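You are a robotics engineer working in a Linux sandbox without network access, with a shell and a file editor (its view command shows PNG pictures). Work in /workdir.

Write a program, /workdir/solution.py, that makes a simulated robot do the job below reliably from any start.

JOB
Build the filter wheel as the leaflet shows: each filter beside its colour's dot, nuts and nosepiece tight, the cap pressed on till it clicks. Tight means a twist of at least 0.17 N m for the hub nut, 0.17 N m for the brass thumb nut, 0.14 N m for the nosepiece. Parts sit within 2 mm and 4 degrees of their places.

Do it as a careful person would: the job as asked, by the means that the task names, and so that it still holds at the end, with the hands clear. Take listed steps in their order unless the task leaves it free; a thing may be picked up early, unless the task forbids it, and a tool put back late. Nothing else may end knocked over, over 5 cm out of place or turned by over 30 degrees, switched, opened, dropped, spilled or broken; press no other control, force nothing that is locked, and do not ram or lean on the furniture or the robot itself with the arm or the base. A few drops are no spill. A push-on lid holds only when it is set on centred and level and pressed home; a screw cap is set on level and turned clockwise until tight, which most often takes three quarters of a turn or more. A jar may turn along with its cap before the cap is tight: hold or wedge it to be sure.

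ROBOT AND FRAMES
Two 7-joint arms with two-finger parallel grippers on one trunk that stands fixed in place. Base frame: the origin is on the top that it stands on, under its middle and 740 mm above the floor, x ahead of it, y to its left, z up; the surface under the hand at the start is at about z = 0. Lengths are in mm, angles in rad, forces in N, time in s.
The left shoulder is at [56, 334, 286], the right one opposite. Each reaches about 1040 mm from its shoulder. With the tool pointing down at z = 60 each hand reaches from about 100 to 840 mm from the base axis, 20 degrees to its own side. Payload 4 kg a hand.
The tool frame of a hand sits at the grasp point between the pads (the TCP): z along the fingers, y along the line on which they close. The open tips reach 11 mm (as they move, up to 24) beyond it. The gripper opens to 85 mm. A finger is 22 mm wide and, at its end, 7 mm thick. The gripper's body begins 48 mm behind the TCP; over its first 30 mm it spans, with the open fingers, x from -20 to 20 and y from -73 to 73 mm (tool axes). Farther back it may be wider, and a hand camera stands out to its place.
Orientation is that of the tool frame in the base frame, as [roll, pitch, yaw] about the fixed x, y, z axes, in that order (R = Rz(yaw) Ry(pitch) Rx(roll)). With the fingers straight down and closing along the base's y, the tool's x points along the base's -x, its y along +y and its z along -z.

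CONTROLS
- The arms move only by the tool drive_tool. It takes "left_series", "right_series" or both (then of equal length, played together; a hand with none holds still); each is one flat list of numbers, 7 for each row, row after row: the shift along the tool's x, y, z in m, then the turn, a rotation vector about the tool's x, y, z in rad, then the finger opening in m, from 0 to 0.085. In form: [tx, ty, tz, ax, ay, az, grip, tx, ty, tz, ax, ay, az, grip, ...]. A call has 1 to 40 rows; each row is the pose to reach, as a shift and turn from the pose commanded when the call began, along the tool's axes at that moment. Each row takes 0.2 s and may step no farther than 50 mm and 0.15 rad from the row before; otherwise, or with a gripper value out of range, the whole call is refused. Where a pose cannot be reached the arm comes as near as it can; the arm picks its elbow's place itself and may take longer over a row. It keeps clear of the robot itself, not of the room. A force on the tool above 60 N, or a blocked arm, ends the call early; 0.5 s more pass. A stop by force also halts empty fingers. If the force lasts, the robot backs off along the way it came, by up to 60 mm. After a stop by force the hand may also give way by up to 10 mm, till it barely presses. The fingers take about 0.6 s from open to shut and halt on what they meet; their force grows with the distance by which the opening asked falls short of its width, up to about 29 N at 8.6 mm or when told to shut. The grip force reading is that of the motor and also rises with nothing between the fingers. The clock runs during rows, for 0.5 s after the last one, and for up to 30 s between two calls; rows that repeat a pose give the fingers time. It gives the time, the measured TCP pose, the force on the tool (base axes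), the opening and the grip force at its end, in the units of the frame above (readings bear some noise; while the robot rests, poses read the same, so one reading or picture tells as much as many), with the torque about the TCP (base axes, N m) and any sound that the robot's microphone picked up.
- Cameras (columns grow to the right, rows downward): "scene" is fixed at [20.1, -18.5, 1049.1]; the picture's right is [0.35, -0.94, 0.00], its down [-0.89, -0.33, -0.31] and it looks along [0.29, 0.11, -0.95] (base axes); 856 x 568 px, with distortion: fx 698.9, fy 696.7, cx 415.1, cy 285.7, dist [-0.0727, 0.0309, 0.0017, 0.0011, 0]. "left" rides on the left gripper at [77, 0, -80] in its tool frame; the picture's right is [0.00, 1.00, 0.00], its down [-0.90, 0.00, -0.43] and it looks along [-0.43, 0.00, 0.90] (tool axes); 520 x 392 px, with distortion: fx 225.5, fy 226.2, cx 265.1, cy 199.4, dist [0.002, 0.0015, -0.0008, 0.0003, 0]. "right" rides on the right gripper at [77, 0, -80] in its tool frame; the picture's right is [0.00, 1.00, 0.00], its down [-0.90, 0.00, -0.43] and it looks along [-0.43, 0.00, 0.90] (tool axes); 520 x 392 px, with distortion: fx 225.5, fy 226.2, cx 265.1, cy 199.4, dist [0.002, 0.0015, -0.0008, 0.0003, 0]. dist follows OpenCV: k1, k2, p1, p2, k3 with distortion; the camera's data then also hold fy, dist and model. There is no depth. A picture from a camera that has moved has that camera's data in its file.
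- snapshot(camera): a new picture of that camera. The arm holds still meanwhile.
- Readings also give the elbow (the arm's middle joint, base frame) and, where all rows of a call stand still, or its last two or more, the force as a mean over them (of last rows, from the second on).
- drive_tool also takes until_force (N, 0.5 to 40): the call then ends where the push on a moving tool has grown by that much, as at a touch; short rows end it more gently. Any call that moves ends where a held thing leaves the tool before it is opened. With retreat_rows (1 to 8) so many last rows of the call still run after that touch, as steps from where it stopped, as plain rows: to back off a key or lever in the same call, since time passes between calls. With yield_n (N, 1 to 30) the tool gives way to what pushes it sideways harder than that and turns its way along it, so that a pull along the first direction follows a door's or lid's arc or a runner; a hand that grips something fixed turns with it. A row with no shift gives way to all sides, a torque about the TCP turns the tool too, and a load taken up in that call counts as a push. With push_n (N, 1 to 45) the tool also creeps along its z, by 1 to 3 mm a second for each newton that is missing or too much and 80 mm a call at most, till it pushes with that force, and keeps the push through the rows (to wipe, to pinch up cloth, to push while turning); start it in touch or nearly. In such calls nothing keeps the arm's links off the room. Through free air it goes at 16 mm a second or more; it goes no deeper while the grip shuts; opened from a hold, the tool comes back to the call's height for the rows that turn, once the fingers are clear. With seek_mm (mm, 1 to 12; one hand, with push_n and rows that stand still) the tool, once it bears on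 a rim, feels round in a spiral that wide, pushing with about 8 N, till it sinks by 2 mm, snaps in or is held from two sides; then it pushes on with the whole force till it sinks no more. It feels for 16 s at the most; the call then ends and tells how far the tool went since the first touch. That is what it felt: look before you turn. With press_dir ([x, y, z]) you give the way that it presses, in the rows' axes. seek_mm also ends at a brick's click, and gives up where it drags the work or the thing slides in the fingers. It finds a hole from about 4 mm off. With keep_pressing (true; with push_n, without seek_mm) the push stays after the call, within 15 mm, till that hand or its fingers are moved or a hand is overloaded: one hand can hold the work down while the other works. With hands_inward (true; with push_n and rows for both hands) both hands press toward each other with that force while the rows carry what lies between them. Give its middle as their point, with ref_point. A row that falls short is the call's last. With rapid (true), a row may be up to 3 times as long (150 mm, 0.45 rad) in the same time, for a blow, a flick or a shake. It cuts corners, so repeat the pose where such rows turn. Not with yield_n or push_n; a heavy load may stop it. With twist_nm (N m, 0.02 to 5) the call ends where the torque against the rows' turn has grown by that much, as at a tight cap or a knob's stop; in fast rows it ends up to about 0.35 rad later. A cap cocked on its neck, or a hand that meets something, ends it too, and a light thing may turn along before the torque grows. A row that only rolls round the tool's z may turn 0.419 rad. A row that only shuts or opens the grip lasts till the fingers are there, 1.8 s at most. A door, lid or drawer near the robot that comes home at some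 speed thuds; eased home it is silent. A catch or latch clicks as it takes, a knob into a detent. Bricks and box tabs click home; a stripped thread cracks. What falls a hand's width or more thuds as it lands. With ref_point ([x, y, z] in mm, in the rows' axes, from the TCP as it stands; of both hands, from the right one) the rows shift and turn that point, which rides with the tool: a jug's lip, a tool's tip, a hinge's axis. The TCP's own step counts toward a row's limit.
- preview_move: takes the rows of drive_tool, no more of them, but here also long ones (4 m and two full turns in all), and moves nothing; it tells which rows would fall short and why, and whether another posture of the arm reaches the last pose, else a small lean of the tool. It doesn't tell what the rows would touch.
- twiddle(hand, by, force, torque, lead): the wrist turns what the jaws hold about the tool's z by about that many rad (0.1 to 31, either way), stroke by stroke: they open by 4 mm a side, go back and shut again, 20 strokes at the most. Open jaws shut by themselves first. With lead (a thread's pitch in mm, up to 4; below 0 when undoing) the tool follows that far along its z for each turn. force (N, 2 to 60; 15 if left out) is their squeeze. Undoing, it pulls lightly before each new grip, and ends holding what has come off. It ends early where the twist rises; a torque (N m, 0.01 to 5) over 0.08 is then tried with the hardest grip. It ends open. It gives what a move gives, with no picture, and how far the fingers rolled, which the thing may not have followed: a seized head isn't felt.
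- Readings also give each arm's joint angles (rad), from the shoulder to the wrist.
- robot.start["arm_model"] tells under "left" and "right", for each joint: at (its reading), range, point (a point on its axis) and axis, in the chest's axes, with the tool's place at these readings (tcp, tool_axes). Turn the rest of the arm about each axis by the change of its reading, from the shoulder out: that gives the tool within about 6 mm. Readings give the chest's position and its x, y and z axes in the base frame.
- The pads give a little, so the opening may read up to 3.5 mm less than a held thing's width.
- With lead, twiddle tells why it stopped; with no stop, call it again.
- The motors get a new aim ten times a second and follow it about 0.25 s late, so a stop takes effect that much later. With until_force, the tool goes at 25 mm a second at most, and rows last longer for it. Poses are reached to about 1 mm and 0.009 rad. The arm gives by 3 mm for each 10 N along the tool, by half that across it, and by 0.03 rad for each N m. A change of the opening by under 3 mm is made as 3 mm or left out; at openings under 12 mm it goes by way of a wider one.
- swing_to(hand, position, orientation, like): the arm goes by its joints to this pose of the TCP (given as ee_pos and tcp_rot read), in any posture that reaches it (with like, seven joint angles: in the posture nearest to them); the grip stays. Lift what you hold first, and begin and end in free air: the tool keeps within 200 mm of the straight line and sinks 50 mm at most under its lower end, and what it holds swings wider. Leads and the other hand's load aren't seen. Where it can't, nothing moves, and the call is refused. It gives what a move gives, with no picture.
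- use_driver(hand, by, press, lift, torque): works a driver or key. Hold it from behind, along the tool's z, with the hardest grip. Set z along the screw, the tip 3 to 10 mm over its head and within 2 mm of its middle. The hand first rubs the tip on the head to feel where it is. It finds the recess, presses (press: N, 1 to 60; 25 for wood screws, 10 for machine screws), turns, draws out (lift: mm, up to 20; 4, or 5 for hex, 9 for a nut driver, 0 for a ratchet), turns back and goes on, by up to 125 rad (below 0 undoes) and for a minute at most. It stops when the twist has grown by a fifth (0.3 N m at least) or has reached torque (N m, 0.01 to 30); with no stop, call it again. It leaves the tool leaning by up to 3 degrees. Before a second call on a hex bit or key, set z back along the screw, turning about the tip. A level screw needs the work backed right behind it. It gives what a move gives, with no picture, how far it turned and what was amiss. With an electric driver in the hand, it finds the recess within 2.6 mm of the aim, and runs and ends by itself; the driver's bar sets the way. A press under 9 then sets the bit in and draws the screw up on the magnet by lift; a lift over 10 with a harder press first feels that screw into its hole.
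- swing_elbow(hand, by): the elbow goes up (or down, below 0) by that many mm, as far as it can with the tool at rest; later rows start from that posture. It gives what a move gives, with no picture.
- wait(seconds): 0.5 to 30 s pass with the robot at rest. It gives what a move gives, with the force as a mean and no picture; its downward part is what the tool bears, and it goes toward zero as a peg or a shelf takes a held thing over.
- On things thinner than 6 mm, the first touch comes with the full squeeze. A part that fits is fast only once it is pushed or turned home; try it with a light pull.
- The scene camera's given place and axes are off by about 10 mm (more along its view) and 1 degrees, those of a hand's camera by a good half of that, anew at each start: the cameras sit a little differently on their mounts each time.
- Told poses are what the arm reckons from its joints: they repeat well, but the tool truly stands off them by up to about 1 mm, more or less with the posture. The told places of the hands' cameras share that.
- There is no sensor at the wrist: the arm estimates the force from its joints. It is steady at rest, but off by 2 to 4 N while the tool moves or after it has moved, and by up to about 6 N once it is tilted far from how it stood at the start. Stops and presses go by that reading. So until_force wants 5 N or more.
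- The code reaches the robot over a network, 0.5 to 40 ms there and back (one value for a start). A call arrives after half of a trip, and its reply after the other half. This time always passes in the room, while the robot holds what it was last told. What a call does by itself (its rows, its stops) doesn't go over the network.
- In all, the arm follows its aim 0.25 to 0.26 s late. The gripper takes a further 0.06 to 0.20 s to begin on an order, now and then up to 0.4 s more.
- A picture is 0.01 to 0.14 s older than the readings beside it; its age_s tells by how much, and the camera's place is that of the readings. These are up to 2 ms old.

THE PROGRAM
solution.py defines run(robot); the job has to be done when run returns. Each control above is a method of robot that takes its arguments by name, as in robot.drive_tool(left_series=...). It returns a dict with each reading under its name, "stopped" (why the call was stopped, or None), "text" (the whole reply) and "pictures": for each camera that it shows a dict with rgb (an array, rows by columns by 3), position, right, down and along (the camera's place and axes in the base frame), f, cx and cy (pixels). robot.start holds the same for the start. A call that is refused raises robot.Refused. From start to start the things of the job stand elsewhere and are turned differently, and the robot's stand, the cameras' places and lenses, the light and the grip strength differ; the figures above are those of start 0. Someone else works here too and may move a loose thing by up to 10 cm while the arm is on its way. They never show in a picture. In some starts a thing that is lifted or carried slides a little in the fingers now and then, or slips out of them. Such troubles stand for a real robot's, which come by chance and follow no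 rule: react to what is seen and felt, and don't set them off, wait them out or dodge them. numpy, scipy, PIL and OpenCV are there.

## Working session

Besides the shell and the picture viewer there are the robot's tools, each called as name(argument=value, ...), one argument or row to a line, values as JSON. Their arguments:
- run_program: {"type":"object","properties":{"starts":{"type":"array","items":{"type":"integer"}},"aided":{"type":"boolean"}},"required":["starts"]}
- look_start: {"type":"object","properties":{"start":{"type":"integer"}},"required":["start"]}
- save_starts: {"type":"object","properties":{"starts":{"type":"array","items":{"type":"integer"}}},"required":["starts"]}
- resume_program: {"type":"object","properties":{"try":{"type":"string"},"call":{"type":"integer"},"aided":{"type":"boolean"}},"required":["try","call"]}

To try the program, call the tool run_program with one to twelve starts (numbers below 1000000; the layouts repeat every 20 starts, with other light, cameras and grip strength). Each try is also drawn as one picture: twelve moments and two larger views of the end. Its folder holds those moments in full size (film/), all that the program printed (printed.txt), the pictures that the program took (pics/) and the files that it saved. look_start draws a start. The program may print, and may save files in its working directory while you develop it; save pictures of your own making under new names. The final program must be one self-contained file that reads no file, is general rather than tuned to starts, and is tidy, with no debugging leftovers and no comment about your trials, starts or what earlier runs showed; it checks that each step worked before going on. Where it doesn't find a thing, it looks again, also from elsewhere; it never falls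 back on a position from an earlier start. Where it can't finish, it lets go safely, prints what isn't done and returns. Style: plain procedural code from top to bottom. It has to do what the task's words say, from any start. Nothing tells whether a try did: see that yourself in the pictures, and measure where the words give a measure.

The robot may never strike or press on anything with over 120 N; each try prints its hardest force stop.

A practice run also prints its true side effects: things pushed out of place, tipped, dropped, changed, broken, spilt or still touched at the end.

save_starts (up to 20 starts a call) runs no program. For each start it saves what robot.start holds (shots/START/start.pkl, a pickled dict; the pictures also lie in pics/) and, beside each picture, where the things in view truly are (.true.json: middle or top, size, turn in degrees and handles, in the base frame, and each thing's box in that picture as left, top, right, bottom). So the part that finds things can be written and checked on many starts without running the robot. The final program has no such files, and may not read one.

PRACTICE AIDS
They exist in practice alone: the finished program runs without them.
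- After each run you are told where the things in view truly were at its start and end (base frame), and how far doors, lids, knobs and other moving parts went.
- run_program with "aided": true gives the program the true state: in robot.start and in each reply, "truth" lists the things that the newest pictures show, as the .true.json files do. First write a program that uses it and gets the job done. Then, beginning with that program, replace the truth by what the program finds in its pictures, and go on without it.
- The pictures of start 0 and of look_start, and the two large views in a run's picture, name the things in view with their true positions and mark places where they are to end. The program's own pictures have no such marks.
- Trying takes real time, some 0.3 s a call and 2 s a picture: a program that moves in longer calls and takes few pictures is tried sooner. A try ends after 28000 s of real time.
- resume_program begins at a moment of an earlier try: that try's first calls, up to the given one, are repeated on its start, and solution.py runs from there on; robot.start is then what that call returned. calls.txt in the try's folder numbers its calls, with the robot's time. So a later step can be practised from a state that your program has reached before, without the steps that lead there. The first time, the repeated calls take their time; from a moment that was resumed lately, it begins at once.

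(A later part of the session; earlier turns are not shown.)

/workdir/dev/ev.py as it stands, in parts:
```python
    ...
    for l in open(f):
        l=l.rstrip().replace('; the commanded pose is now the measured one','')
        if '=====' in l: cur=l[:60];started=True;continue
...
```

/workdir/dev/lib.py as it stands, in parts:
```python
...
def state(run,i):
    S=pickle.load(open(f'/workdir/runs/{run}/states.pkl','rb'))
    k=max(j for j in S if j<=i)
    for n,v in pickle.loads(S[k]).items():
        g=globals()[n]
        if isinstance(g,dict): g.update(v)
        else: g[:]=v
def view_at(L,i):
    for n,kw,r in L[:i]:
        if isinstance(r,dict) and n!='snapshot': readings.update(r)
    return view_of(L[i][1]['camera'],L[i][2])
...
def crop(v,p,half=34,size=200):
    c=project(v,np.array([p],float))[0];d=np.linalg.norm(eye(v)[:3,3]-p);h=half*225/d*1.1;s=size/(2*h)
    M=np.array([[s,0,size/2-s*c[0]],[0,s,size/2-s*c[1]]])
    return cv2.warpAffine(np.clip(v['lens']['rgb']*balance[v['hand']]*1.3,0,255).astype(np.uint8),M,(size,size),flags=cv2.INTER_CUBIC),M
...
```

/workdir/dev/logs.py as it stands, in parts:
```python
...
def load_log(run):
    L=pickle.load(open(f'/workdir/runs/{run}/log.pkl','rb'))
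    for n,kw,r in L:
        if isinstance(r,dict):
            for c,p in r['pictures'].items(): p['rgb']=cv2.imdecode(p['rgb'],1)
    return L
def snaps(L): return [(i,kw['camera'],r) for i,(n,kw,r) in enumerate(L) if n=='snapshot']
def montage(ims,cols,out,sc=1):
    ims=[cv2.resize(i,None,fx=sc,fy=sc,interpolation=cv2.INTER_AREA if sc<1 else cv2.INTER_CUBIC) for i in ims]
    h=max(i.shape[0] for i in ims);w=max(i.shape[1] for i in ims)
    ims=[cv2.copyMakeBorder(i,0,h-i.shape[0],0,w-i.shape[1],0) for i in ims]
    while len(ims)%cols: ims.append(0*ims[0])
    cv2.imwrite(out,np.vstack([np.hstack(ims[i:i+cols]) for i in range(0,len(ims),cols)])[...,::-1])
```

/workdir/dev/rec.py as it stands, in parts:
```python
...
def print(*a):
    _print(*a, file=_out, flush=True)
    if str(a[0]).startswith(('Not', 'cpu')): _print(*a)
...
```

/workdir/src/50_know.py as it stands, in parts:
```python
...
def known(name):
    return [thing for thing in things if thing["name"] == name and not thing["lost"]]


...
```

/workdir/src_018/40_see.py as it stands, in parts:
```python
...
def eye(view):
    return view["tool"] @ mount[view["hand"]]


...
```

run_program(
  starts=[68,71,65],
  aided=true,
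)

```text
start 68: the program ran to its end; ended at 746 s after 293 calls; force stops 0; side effects: none; picture: runs/020_start68/film.png
truly, at the start (base frame, mm): drive base middle [370.0, 55.0, 31.0], turned -159.0 degrees; filter carousel middle [413.0, 272.0, 9.0], turned -17.0 degrees; red filter middle [97.0, 244.0, 8.0], turned 44.0 degrees; orange filter middle [183.0, 145.0, 8.0], turned -30.0 degrees; yellow filter middle [252.0, 356.0, 8.0], turned 98.0 degrees; green filter middle [181.0, 196.0, 8.0], turned -101.0 degrees; blue filter middle [144.0, 321.0, 8.0], turned 93.0 degrees; purple filter middle [240.0, 270.0, 8.0], turned -3.0 degrees; black keeper plate middle [169.0, -13.0, 7.0], turned 59.0 degrees; red wheel cover middle [415.0, -148.0, 24.0], turned 105.0 degrees; hub nut middle [267.0, -149.0, 6.0], turned -69.0 degrees; brass thumb nut middle [195.0, -200.0, 6.0], turned -110.0 degrees; brass thumb nut middle [225.0, -307.0, 6.0], turned -114.0 degrees; nosepiece middle [309.0, 467.0, 20.0], turned -123.0 degrees; yellow dust cap middle [367.0, -320.0, 7.0], turned -176.0 degrees; filter wheel leaflet middle [609.0, 50.0, 133.0], turned -90.0 degrees
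truly, at the end (base frame, mm): drive base middle [370.0, 59.0, 31.0], turned -164.0 degrees; filter carousel middle [413.0, 272.0, 9.0], turned -17.0 degrees; red filter middle [97.0, 244.0, 8.0], turned 44.0 degrees; orange filter middle [183.0, 145.0, 8.0], turned -30.0 degrees; yellow filter middle [252.0, 356.0, 8.0], turned 98.0 degrees; green filter middle [181.0, 196.0, 8.0], turned -101.0 degrees; blue filter middle [144.0, 321.0, 8.0], turned 93.0 degrees; purple filter middle [240.0, 270.0, 8.0], turned -3.0 degrees; black keeper plate middle [169.0, -13.0, 7.0], turned 59.0 degrees; red wheel cover middle [415.0, -148.0, 24.0], turned 105.0 degrees; hub nut middle [370.0, 59.0, 56.0], turned -58.0 degrees; brass thumb nut middle [301.0, 39.0, 52.0], turned -88.0 degrees; brass thumb nut middle [225.0, -307.0, 6.0], turned -114.0 degrees; nosepiece middle [309.0, 467.0, 20.0], turned -123.0 degrees; yellow dust cap middle [367.0, -320.0, 7.0], turned -176.0 degrees
cpu 39.9

start 71: the program ran to its end; ended at 565 s after 276 calls; force stops 6, the hardest at 96 N; side effects: none; picture: runs/020_start71/film.png
truly, at the start (base frame, mm): drive base middle [223.0, 115.0, 31.0], turned 164.0 degrees; filter carousel middle [486.0, 530.0, 9.0], turned 7.0 degrees; red filter middle [451.0, 336.0, 8.0], turned -11.0 degrees; orange filter middle [458.0, 215.0, 8.0], turned 31.0 degrees; yellow filter middle [258.0, 327.0, 8.0], turned -135.0 degrees; green filter middle [261.0, 264.0, 8.0], turned -115.0 degrees; blue filter middle [318.0, 318.0, 8.0], turned -8.0 degrees; purple filter middle [520.0, 301.0, 8.0], turned 21.0 degrees; black keeper plate middle [308.0, -82.0, 7.0], turned -119.0 degrees; red wheel cover middle [471.0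, 44.0, 24.0], turned 93.0 degrees; hub nut middle [126.0, -172.0, 6.0], turned -174.0 degrees; brass thumb nut middle [287.0, -252.0, 6.0], turned -166.0 degrees; brass thumb nut middle [424.0, -332.0, 6.0], turned -86.0 degrees; nosepiece middle [570.0, 388.0, 20.0], turned 131.0 degrees; yellow dust cap middle [450.0, -161.0, 7.0], turned 99.0 degrees; filter wheel leaflet middle [659.0, 100.0, 133.0], turned -90.0 degrees
truly, at the end (base frame, mm): drive base middle [205.0, 84.0, 31.0], turned -177.0 degrees; filter carousel middle [486.0, 530.0, 9.0], turned 7.0 degrees; red filter middle [451.0, 336.0, 8.0], turned -11.0 degrees; orange filter middle [458.0, 215.0, 8.0], turned 31.0 degrees; yellow filter middle [258.0, 327.0, 8.0], turned -135.0 degrees; green filter middle [261.0, 264.0, 8.0], turned -115.0 degrees; blue filter middle [318.0, 318.0, 8.0], turned -8.0 degrees; purple filter middle [520.0, 301.0, 8.0], turned 21.0 degrees; black keeper plate middle [308.0, -82.0, 7.0], turned -119.0 degrees; red wheel cover middle [471.0, 44.0, 24.0], turned 93.0 degrees; hub nut middle [126.0, -172.0, 6.0], turned -174.0 degrees; brass thumb nut middle [169.0, 3.0, 6.0], turned -60.0 degrees; brass thumb nut middle [133.0, 81.0, 52.0], turned 15.0 degrees; nosepiece middle [570.0, 388.0, 20.0], turned 131.0 degrees; yellow dust cap middle [450.0, -161.0, 7.0], turned 99.0 degrees
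Not done: thumb nut, hub nut
cpu 44.5

start 65: the program ran to its end; ended at 785 s after 308 calls; force stops 0; side effects: none; picture: runs/020_start65/film.png
truly, at the start (base frame, mm): drive base middle [217.0, -100.0, 31.0], turned -114.0 degrees; filter carousel middle [449.0, 51.0, 9.0], turned 169.0 degrees; red filter middle [222.0, 94.0, 8.0], turned 72.0 degrees; orange filter middle [277.0, 53.0, 8.0], turned -166.0 degrees; yellow filter middle [291.0, 107.0, 8.0], turned 139.0 degrees; green filter middle [349.0, 21.0, 8.0], turned 72.0 degrees; blue filter middle [141.0, 242.0, 8.0], turned -5.0 degrees; purple filter middle [263.0, 181.0, 8.0], turned -18.0 degrees; black keeper plate middle [209.0, -283.0, 7.0], turned 100.0 degrees; red wheel cover middle [431.0, -179.0, 24.0], turned 139.0 degrees; hub nut middle [320.0, -384.0, 6.0], turned 105.0 degrees; brass thumb nut middle [448.0, -331.0, 6.0], turned 134.0 degrees; brass thumb nut middle [382.0, -360.0, 6.0], turned -104.0 degrees; nosepiece middle [480.0, 171.0, 20.0], turned 118.0 degrees; yellow dust cap middle [549.0, -396.0, 7.0], turned -121.0 degrees; filter wheel leaflet middle [655.0, -112.0, 133.0], turned -90.0 degrees
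truly, at the end (base frame, mm): drive base middle [217.0, -99.0, 31.0], turned -157.0 degrees; filter carousel middle [449.0, 51.0, 9.0], turned 169.0 degrees; red filter middle [222.0, 94.0, 8.0], turned 72.0 degrees; orange filter middle [277.0, 53.0, 8.0], turned -166.0 degrees; yellow filter middle [291.0, 107.0, 8.0], turned 139.0 degrees; green filter middle [349.0, 21.0, 8.0], turned 72.0 degrees; blue filter middle [141.0, 242.0, 8.0], turned -5.0 degrees; purple filter middle [263.0, 181.0, 8.0], turned -18.0 degrees; black keeper plate middle [209.0, -283.0, 7.0], turned 100.0 degrees; red wheel cover middle [431.0, -179.0, 24.0], turned 139.0 degrees; hub nut middle [217.0, -99.0, 56.0], turned 128.0 degrees; brass thumb nut middle [448.0, -331.0, 6.0], turned 134.0 degrees; brass thumb nut middle [151.0, -127.0, 52.0], turned -126.0 degrees; nosepiece middle [480.0, 171.0, 20.0], turned 118.0 degrees; yellow dust cap middle [549.0, -396.0, 7.0], turned -121.0 degrees
cpu 40.7
```

```bash
cd /workdir; grep -h "TQ\| tw \|shut\|down" runs/020*/debug.txt | cut -c1-260
```

```text
[46]  shut thumb nut 21.1 45.3 [ 0.44  0.   26.35] [-1.18  0.33 -0.01] 0.71
[49]  set down [ 309.99 -219.87   -0.04    0.      0.     30.48]
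[59]  shut thumb nut 21.1 44.9 [ 0.2   0.   27.06] [ 0.36 -0.16 -0.  ] 0.75
[69]  down 0 [  0.6   -0.38   6.49  -0.23  -0.   134.76] [-1.4, -0.9, 0.6]
[70]  tw 6.28 -1.0 (-83.0, 57.0)
[72]  tw 6.28 -0.8 (-83.0, 56.0)
[74]  tw 6.28 -2.5 (-83.0, 55.0)
[76]  tw 6.28 -3.3 (-83.0, 54.0)
[78]  tw 6.28 -4.5 (-83.0, 53.0)
[80]  tw 5.25 -6.5 (-63.0, 52.0)
[103] TQ thumb nut 0 0.1 7 5 3 4 -11 -13 -4 -5 -2 3 -5 -5 -4 -4 1 -5 -14 -8 3 0 | yaw -63 -63 -63 -63 -63 -63 -63 -63 -63 -63 -63 -63 -63 -63 -63 -63 -63 -63 -63 -63
[127] TQ thumb nut 1 44.9 11 7 8 13 22 23 19 29 26 35 44 47 39 34 20 13 5 5 10 17 | yaw -66 -68 -68 -69 -71 -73 -76 -78 -81 -83 -83 -83 -83 -83 -83 -83 -83 -83 -83 -83
[151] TQ thumb nut 1 45.7 45 21 31 23 19 12 8 9 12 27 36 48 32 32 24 17 -1 -17 -13 9 | yaw -83 -83 -83 -83 -83 -83 -83 -83 -83 -83 -83 -83 -84 -84 -83 -83 -83 -83 -83 -83
[174] TQ thumb nut 0 0.1 3 8 0 -5 -3 -11 -9 -10 -4 -13 -9 6 5 -11 -6 -12 -9 -19 -26 -20 | yaw -83 -83 -83 -83 -83 -83 -83 -83 -83 -83 -83 -83 -83 -83 -83 -83 -83 -83 -83 -83
[189]  shut hub nut 22.1 44.8 [ 0.38  0.   25.7 ] [-0.53 -0.04  0.  ] 0.67
[197]  down 0 [  -0.44    0.25    5.87    0.06   -0.02 -179.11] [0.1, 0.5, 1.9]
[198]  tw 6.28 -1.3 (171.0, 61.0)
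[200]  tw 6.28 -1.9 (172.0, 60.0)
[202]  tw 6.28 -2.7 (172.0, 59.0)
[204]  tw 6.28 -3.1 (172.0, 58.0)
[206]  tw 6.28 -4.6 (173.0, 57.0)
[208]  tw 5.66 -5.7 (-169.0, 57.0)
[231] TQ hub nut 0 0.1 -15 -5 -4 1 5 8 -12 -7 -6 -2 -16 -6 -9 -4 -1 -13 -7 -15 -10 -9 | yaw -169 -169 -169 -169 -169 -169 -169 -169 -169 -169 -169 -169 -169 -169 -169 -169 -169 -169 -169 -169
[255] TQ hub nut 1 44.8 0 4 10 8 21 9 19 33 34 17 26 24 14 14 21 13 29 42 17 26 | yaw -172 -175 -178 179 177 174 171 171 171 171 171 171 171 171 171 171 171 171 171 171
[279] TQ hub nut 1 44.6 24 7 -1 10 26 3 3 -9 -15 -14 -10 -5 -7 -10 -4 -5 -18 -5 -2 0 | yaw 171 170 170 170 169 168 165 162 160 157 153 151 148 145 143 140 137 134 131 128
[302] TQ hub nut 0 0.0 -8 -4 -6 -8 -11 -12 3 -5 -10 -5 -15 -14 -3 -9 -3 0 -9 -11 -16 -6 | yaw 128 128 128 128 128 128 128 128 128 128 128 128 128 128 128 128 128 128 128 128
[47]  shut thumb nut 22.1 22.0 [-0.02  0.   26.8 ] [0.14 0.13 0.  ] 0.67
[54]  down 0 [ -0.03  -0.33   5.32   0.01  -0.06 179.83] [-0.5, 0.0, 1.7]
[55]  tw 6.28 -1.4 (-91.0, 57.0)
[57]  tw 6.28 -2.6 (-92.0, 56.0)
[59]  tw 6.28 -4.5 (-92.0, 55.0)
[61]  tw 6.28 -6.5 (-92.0, 54.0)
[63]  tw 6.28 -7.5 (-92.0, 53.0)
[65]  tw 5.66 -9.2 (-76.0, 52.0)
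[88] TQ thumb nut 0 0.0 9 1 -4 0 -3 -2 -2 1 -2 -1 5 1 4 6 5 2 10 15 9 8 | yaw -76 -76 -76 -76 -76 -76 -76 -76 -76 -76 -76 -76 -76 -76 -76 -76 -76 -76 -76 -76
[112] TQ thumb nut 1 21.2 9 10 15 18 25 28 24 19 8 20 18 14 10 14 25 29 29 28 19 19 | yaw -76 -76 -77 -79 -81 -82 -83 -83 -84 -84 -84 -85 -85 -84 -84 -85 -85 -85 -85 -85
[136] TQ thumb nut 1 21.7 7 6 9 19 27 35 32 27 27 23 18 13 6 2 13 20 19 28 25 25 | yaw -83 -83 -83 -83 -83 -83 -83 -84 -84 -84 -85 -84 -85 -85 -85 -85 -86 -86 -86 -86
[159] TQ thumb nut 0 0.0 0 5 9 8 11 6 8 2 5 -1 0 -1 -1 4 2 1 9 11 5 4 | yaw -86 -86 -86 -86 -86 -86 -86 -86 -86 -86 -86 -86 -86 -86 -86 -86 -86 -86 -86 -86
[174]  shut hub nut 22.1 21.2 [-0.35  0.   26.84] [-0.29 -0.18 -0.  ] 0.58
[182]  down 0 [  0.08   0.05   6.43  -0.04   0.04 168.27] [-0.9, 0.5, 0.6]
[183]  tw 6.28 -1.2 (-59.0, 61.0)
[185]  tw 6.28 -1.5 (-57.0, 60.0)
[187]  tw 6.28 -2.6 (-55.0, 59.0)
[189]  tw 6.28 -4.2 (-52.0, 59.0)
[191]  tw 6.28 -4.7 (-52.0, 58.0)
[193]  tw 5.66 -5.2 (-43.0, 57.0)
[216] TQ hub nut 0 0.1 -9 -6 -1 -10 -6 -3 -10 -1 -14 -17 -19 -21 -15 -6 -14 -13 -17 -12 -8 3 | yaw -43 -43 -43 -43 -43 -43 -43 -43 -43 -43 -43 -43 -43 -43 -43 -43 -43 -43 -43 -43
[240] TQ hub nut 1 21.8 3 -1 -9 -9 -13 -2 -2 4 -4 2 5 1 5 2 8 14 11 2 -5 -11 | yaw -45 -47 -47 -47 -47 -47 -47 -47 -49 -50 -53 -55 -56 -56 -56 -56 -56 -56 -56 -56
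[264] TQ hub nut 1 21.4 0 2 1 0 4 -4 -5 -6 -13 -14 -4 0 2 13 6 1 9 3 0 -5 | yaw -56 -56 -57 -57 -57 -57 -57 -57 -57 -57 -57 -57 -57 -57 -58 -58 -58 -58 -58 -58
[287] TQ hub nut 0 0.0 -16 -20 -15 -14 -13 -13 -19 -23 -23 -13 -14 -7 -3 -5 -3 -12 -8 -15 -14 -10 | yaw -58 -58 -58 -58 -58 -58 -58 -58 -58 -58 -58 -58 -58 -58 -58 -58 -58 -58 -58 -58
[47]  shut thumb nut 22.1 29.0 [ 0.19  0.   26.46] [-0.1  -0.23  0.  ] 0.67
[56]  shut thumb nut 22.1 29.0 [ 2.1   0.   27.37] [-0.2  -0.32  0.02] 0.58
[72]  shut thumb nut 21.6 29.2 [ 0.39  0.   26.84] [ 0.52 -0.26  0.  ] 0.74
[81]  down 0 [ -0.26   0.24   5.6   -0.11  -0.12 -90.29] [-0.2, -0.6, 0.0]
[82]  tw 6.28 -1.3 (-2.0, 57.0)
[84]  tw 6.28 -2.8 (-2.0, 56.0)
[86]  tw 6.28 -4.0 (-2.0, 55.0)
[88]  tw 6.28 -5.3 (-2.0, 54.0)
[90]  tw 6.28 -5.8 (1.0, 53.0)
[92]  tw 5.62 -7.3 (13.0, 52.0)
[115] TQ thumb nut 0 0.1 8 -1 13 -1 -10 -19 -12 -11 -15 -16 -17 -9 -11 -9 -20 -12 -16 -19 -12 -14 | yaw 13 13 13 13 13 13 13 13 13 13 13 13 13 13 13 13 13 13 13 13
[139] TQ thumb nut 1 28.7 -2 1 3 -1 7 7 15 5 6 3 4 6 7 13 4 -1 0 -8 -5 1 | yaw 13 13 13 13 12 10 8 6 4 2 0 -3 -5 -5 -5 -5 -5 -5 -5 -5
[163] TQ thumb nut 1 28.6 13 22 27 20 10 1 -4 -3 -14 -14 -5 -2 14 11 6 7 4 -6 -4 -10 | yaw -5 -5 -5 -5 -5 -5 -5 -5 -5 -5 -6 -5 -5 -6 -6 -6 -6 -6 -6 -6
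[186] TQ thumb nut 0 0.0 -12 -15 -9 -13 -7 -15 -17 -7 -17 -17 -20 -10 -4 -9 -1 -12 -10 -3 -13 -16 | yaw -6 -6 -6 -6 -6 -6 -6 -6 -6 -6 -6 -6 -6 -6 -6 -6 -6 -6 -6 -6
[198]  shut thumb nut 21.6 28.4 [-0.36  0.   26.65] [-0.16  0.25 -0.  ] 0.68
[208]  shut thumb nut 21.6 28.4 [ 0.38  0.   26.3 ] [ 0.44 -0.02 -0.  ] 0.44
[215]  set down [169.99 -19.35  -0.6    0.22   0.06  55.75]
[224]  shut thumb nut 22.1 29.2 [ 0.37  0.   26.6 ] [-0.63 -0.14  0.  ] 0.37
[231]  set down [169.73 -19.86  -1.     0.11  -0.23  71.1 ]
[240]  shut thumb nut 21.6 29.2 [-0.07  0.   27.1 ] [-0.37 -0.11  0.  ] 0.38
[246]  set down [170.05   2.36  15.6   -0.2   -0.3   87.38]
```

```bash
cd /workdir; grep -v "TQ\| tw \|twiddle\|   z \|state kept\|found" runs/020_start71/debug.txt | cut -c1-200 | sed 's/; the commanded pose is now the measured one//' | awk 'NR>2' | head -90
```

```text
[40] ===== thumb nut right 1.24 lean 0.0 twist -0.01 spot None
[42]  look1 [ 425.65 -332.09    0.      0.      0.      0.  ] 0.91
[44]  look2 [ 425.68 -332.06   -0.06    0.      0.      0.  ] 0.8
[47]  shut thumb nut 22.1 29.0 [ 0.19  0.   26.46] [-0.1  -0.23  0.  ] 0.67
[48]  SLIPPED thumb nut [ 426.04 -332.16   15.34   -0.06   -0.11   -0.52]
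[49] ===== thumb nut right 5.26 lean 0.1 twist -0.08 spot [190. -20.]
[51]  look1 [ 287.88 -252.13    0.      0.      0.      0.  ] 0.93
[53]  look2 [ 288.03 -252.27   -0.54    0.      0.      0.  ] 0.7
[56]  shut thumb nut 22.1 29.0 [ 2.1   0.   27.37] [-0.2  -0.32  0.02] 0.58
   #58 drive_tool t=123.9 stopped in row 5 (right hand): the held thing left the tool
[58]  SLIPPED thumb nut [ 287.8  -205.73   74.56   -0.59    0.2     9.28]
[65] ===== thumb nut right 1.24 lean 0.0 twist -0.01 spot None
[67]  look1 [ 425.57 -331.87    0.      0.      0.      0.  ] 0.93
[69]  look2 [ 425.72 -331.76   -0.44    0.      0.      0.  ] 0.85
[72]  shut thumb nut 21.6 29.2 [ 0.39  0.   26.84] [ 0.52 -0.26  0.  ] 0.74
[76]  ref1 base [222.99 115.06   0.     0.     0.   163.72] 0.95
[76]    in hand [ 0.09 -0.25  0.   -0.   -0.    0.  ] 0.61 21.6
[78]  ref2 base [222.88 115.04   0.06   0.     0.   163.69] 0.98
[78]    in hand [-0.13 -0.43 -0.   -0.   -0.    0.  ] 0.67 21.6
[80]    lined up 2 [  0.31   0.09  14.1   -0.11  -0.12 -90.23]
   #81 drive_tool t=156.7 stopped in row 9 (right hand): force
[81]  down 0 [ -0.26   0.24   5.6   -0.11  -0.12 -90.29] [-0.2, -0.6, 0.0]
   #89 drive_tool t=280.8 right hand out of reach, approached as far as the arm can: row 5 (row 5: the arm would meet the robot's body; short by 0.0 mm and 0.122 rad)
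[191]  placed thumb nut [-1.92 -3.93 -0.79  0.    0.    0.  ] 0.82
[191]  !! not in place
[191] ===== thumb nut right 2.03 lean 0.0 twist -0.08 spot None
[193]  look1 [157.05 138.05  45.28   0.     0.   163.69] 0.73
[195]  look2 [157.02 138.27  44.94   0.     0.   163.69] 0.67
[198]  shut thumb nut 21.6 28.4 [-0.36  0.   26.65] [-0.16  0.25 -0.  ] 0.68
   #200 drive_tool t=455.4 stopped in row 7 (right hand): the held thing left the tool
[200]  SLIPPED thumb nut [136.15  78.48  70.74   0.     0.35 163.8 ]
[201] ===== thumb nut right 1.25 lean 0.0 twist 0.01 spot None
[203]  look1 [ 303.44 -271.22    0.      0.      0.      0.  ] 0.75
[205]  look2 [ 303.32 -271.29   -0.6     0.      0.      0.  ] 0.61
[208]  shut thumb nut 21.6 28.4 [ 0.38  0.   26.3 ] [ 0.44 -0.02 -0.  ] 0.44
[211]  ref1 base [221.84 112.28   0.     0.     0.   162.87] 0.03
[211]    in hand [-0.09  0.18  0.    0.   -0.   -0.  ] 0.43 21.6
[211]  AMISS
   #212 drive_tool t=474.0 stops so far: 1, the hardest at 73 N | stopped in row 7 (right hand): the force on the tool passed its limit at 73 N (the readings are from after the stop); the commanded po
   #213 drive_tool t=475.9 stops so far: 2, the hardest at 73 N | stopped in row 6 (right hand): the force on the tool passed its limit at 60 N (the readings are from after the stop); the commanded po
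   #214 drive_tool t=477.6 stops so far: 2, the hardest at 73 N
   #215 drive_tool t=479.7 stops so far: 2, the hardest at 73 N | stopped in row 8 (right hand): force
[215]  set down [169.99 -19.35  -0.6    0.22   0.06  55.75]
   #216 drive_tool t=480.9 stops so far: 2, the hardest at 73 N
   #217 drive_tool t=482.0 stops so far: 2, the hardest at 73 N
[217] ===== thumb nut right 1.45 lean 0.0 twist -0.26 spot None
   #218 drive_tool t=483.7 stops so far: 2, the hardest at 73 N
[219]  look1 [169.6  -20.05   0.     0.     0.    55.75] 0.9
   #220 drive_tool t=486.2 stops so far: 2, the hardest at 73 N
[221]  look2 [169.64 -20.16  -0.6    0.     0.    55.75] 0.68
   #222 drive_tool t=487.8 stops so far: 2, the hardest at 73 N
   #223 drive_tool t=489.1 stops so far: 2, the hardest at 73 N
[224]  shut thumb nut 22.1 29.2 [ 0.37  0.   26.6 ] [-0.63 -0.14  0.  ] 0.37
   #225 drive_tool t=490.2 stops so far: 2, the hardest at 73 N
   #226 drive_tool t=492.3 stops so far: 2, the hardest at 73 N
[227]  ref1 base [221.15 116.24   0.     0.     0.   165.89] 0.02
[227]    in hand [ 2.03  0.31  0.    0.   -0.    0.  ] 0.44 22.1
[227]  AMISS
   #228 drive_tool t=494.8 stops so far: 3, the hardest at 96 N | stopped in row 7 (right hand): the force on the tool passed its limit at 96 N (the readings are from after the stop); the commanded po
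   #229 drive_tool t=497.0 stops so far: 4, the hardest at 96 N | stopped in row 6 (right hand): the force on the tool passed its limit at 65 N (the readings are from after the stop); the commanded po
   #230 drive_tool t=498.7 stops so far: 4, the hardest at 96 N
   #231 drive_tool t=500.9 stops so far: 4, the hardest at 96 N | stopped in row 8 (right hand): force
[231]  set down [169.73 -19.86  -1.     0.11  -0.23  71.1 ]
   #232 drive_tool t=502.1 stops so far: 4, the hardest at 96 N
   #233 drive_tool t=503.2 stops so far: 4, the hardest at 96 N
[233] ===== thumb nut right 1.46 lean 0.0 twist -0.26 spot None
   #234 drive_tool t=504.9 stops so far: 4, the hardest at 96 N
[235]  look1 [169.5  -19.59   0.     0.     0.    71.1 ] 0.9
   #236 drive_tool t=507.4 stops so far: 4, the hardest at 96 N
[237]  look2 [169.52 -19.67  -0.6    0.     0.    71.1 ] 0.64
   #238 drive_tool t=509.0 stops so far: 4, the hardest at 96 N
   #239 drive_tool t=510.3 stops so far: 4, the hardest at 96 N
[240]  shut thumb nut 21.6 29.2 [-0.07  0.   27.1 ] [-0.37 -0.11  0.  ] 0.38
   #241 drive_tool t=511.4 stops so far: 4, the hardest at 96 N
   #242 drive_tool t=513.5 stops so far: 4, the hardest at 96 N
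[243]  ref1 base [221.59 116.4    0.     0.     0.   165.63] 0.02
[243]    in hand [ 0.03  0.04 -0.   -0.   -0.   -0.  ] 0.4 21.6
[243]  AMISS
   #244 drive_tool t=515.5 stops so far: 4, the hardest at 96 N
   #245 drive_tool t=516.3 stops so far: 5, the hardest at 96 N | stopped in row 2 (right hand): the force on the tool passed its limit at 60 N (the readings are from after the stop); the commanded po
   #246 drive_tool t=517.5 stops so far: 6, the hardest at 96 N | stopped in row 4 (right hand): the force on the tool passed its limit at 60 N (the readings are from after the stop); the commanded po
[246]  set down [170.05   2.36  15.6   -0.2   -0.3   87.38]
   #247 drive_tool t=518.6 stops so far: 6, the hardest at 96 N
   #248 drive_tool t=519.7 stops so far: 6, the hardest at 96 N
[248] ===== thumb nut right 1.43 lean 0.0 twist -0.25 spot None
   #249 drive_tool t=521.4 stops so far: 6, the hardest at 96 N
[250]  look1 [168.86   2.66  15.6    0.     0.    87.38] 0.35
[250] lost thumb nut [170.05   2.36  15.6    0.     0.    87.38] 0.35
[250] ===== thumb nut right 1.44 lean 0.0 twist -0.21 spot None
   #251 drive_tool t=522.7 stops so far: 6, the hardest at 96 N
```

```bash
cd /workdir; cat > dev/c1.py <<'E'
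exec(open('/workdir/dev/lib.py').read())
L=load_log('019_start72');state('019_start72',333);ims=[]
for ids,p in (((335,337),None),((355,364,366),(382.5,-92.5,6))):
    for i in ids:
        if L[i][0]!='snapshot': i+=1
        v=view_at(L,i)
        if p is None: p=min((t['pose'][:3,3] for t in known('thumb nut')),key=lambda q:np.linalg.norm(q[:2]-v['tool'][:2,3]))+(0,0,6)
        ims.append(crop(v,np.array(p,float),20,300)[0]);print(i,v['tool'][:3,3],eye(v)[:3,3]-p)
L=load_log('019_start74');i=len(L)
S=[i for i,c,r in snaps(L) if i>437][:3];state('019_start74',430)
for i in S: v=view_at(L,i);ims.append(crop(v,np.array([188,-130,11.]),20,300)[0]);print(i,eye(v)[:3,3])
montage(ims,4,'v/a.png')
E
python3 dev/c1.py
```

```text
335 [ 320.48 -332.8   100.7 ] [ 18.56   2.06 179.75]
337 [ 380.68 -332.6    41.9 ] [ 78.93   2.36 120.79]
355 [380.48 -78.6  190.  ] [ 57.75  64.74 269.12]
364 [ 331.38 -121.6   100.4 ] [ 15.48  12.74 179.35]
366 [382.98 -93.    42.5 ] [ 67.2   40.12 121.95]
442 [233.18 -37.53 270.13]
444 [150.12 -43.11 271.53]
447 [ 269.52 -113.76  271.27]
```

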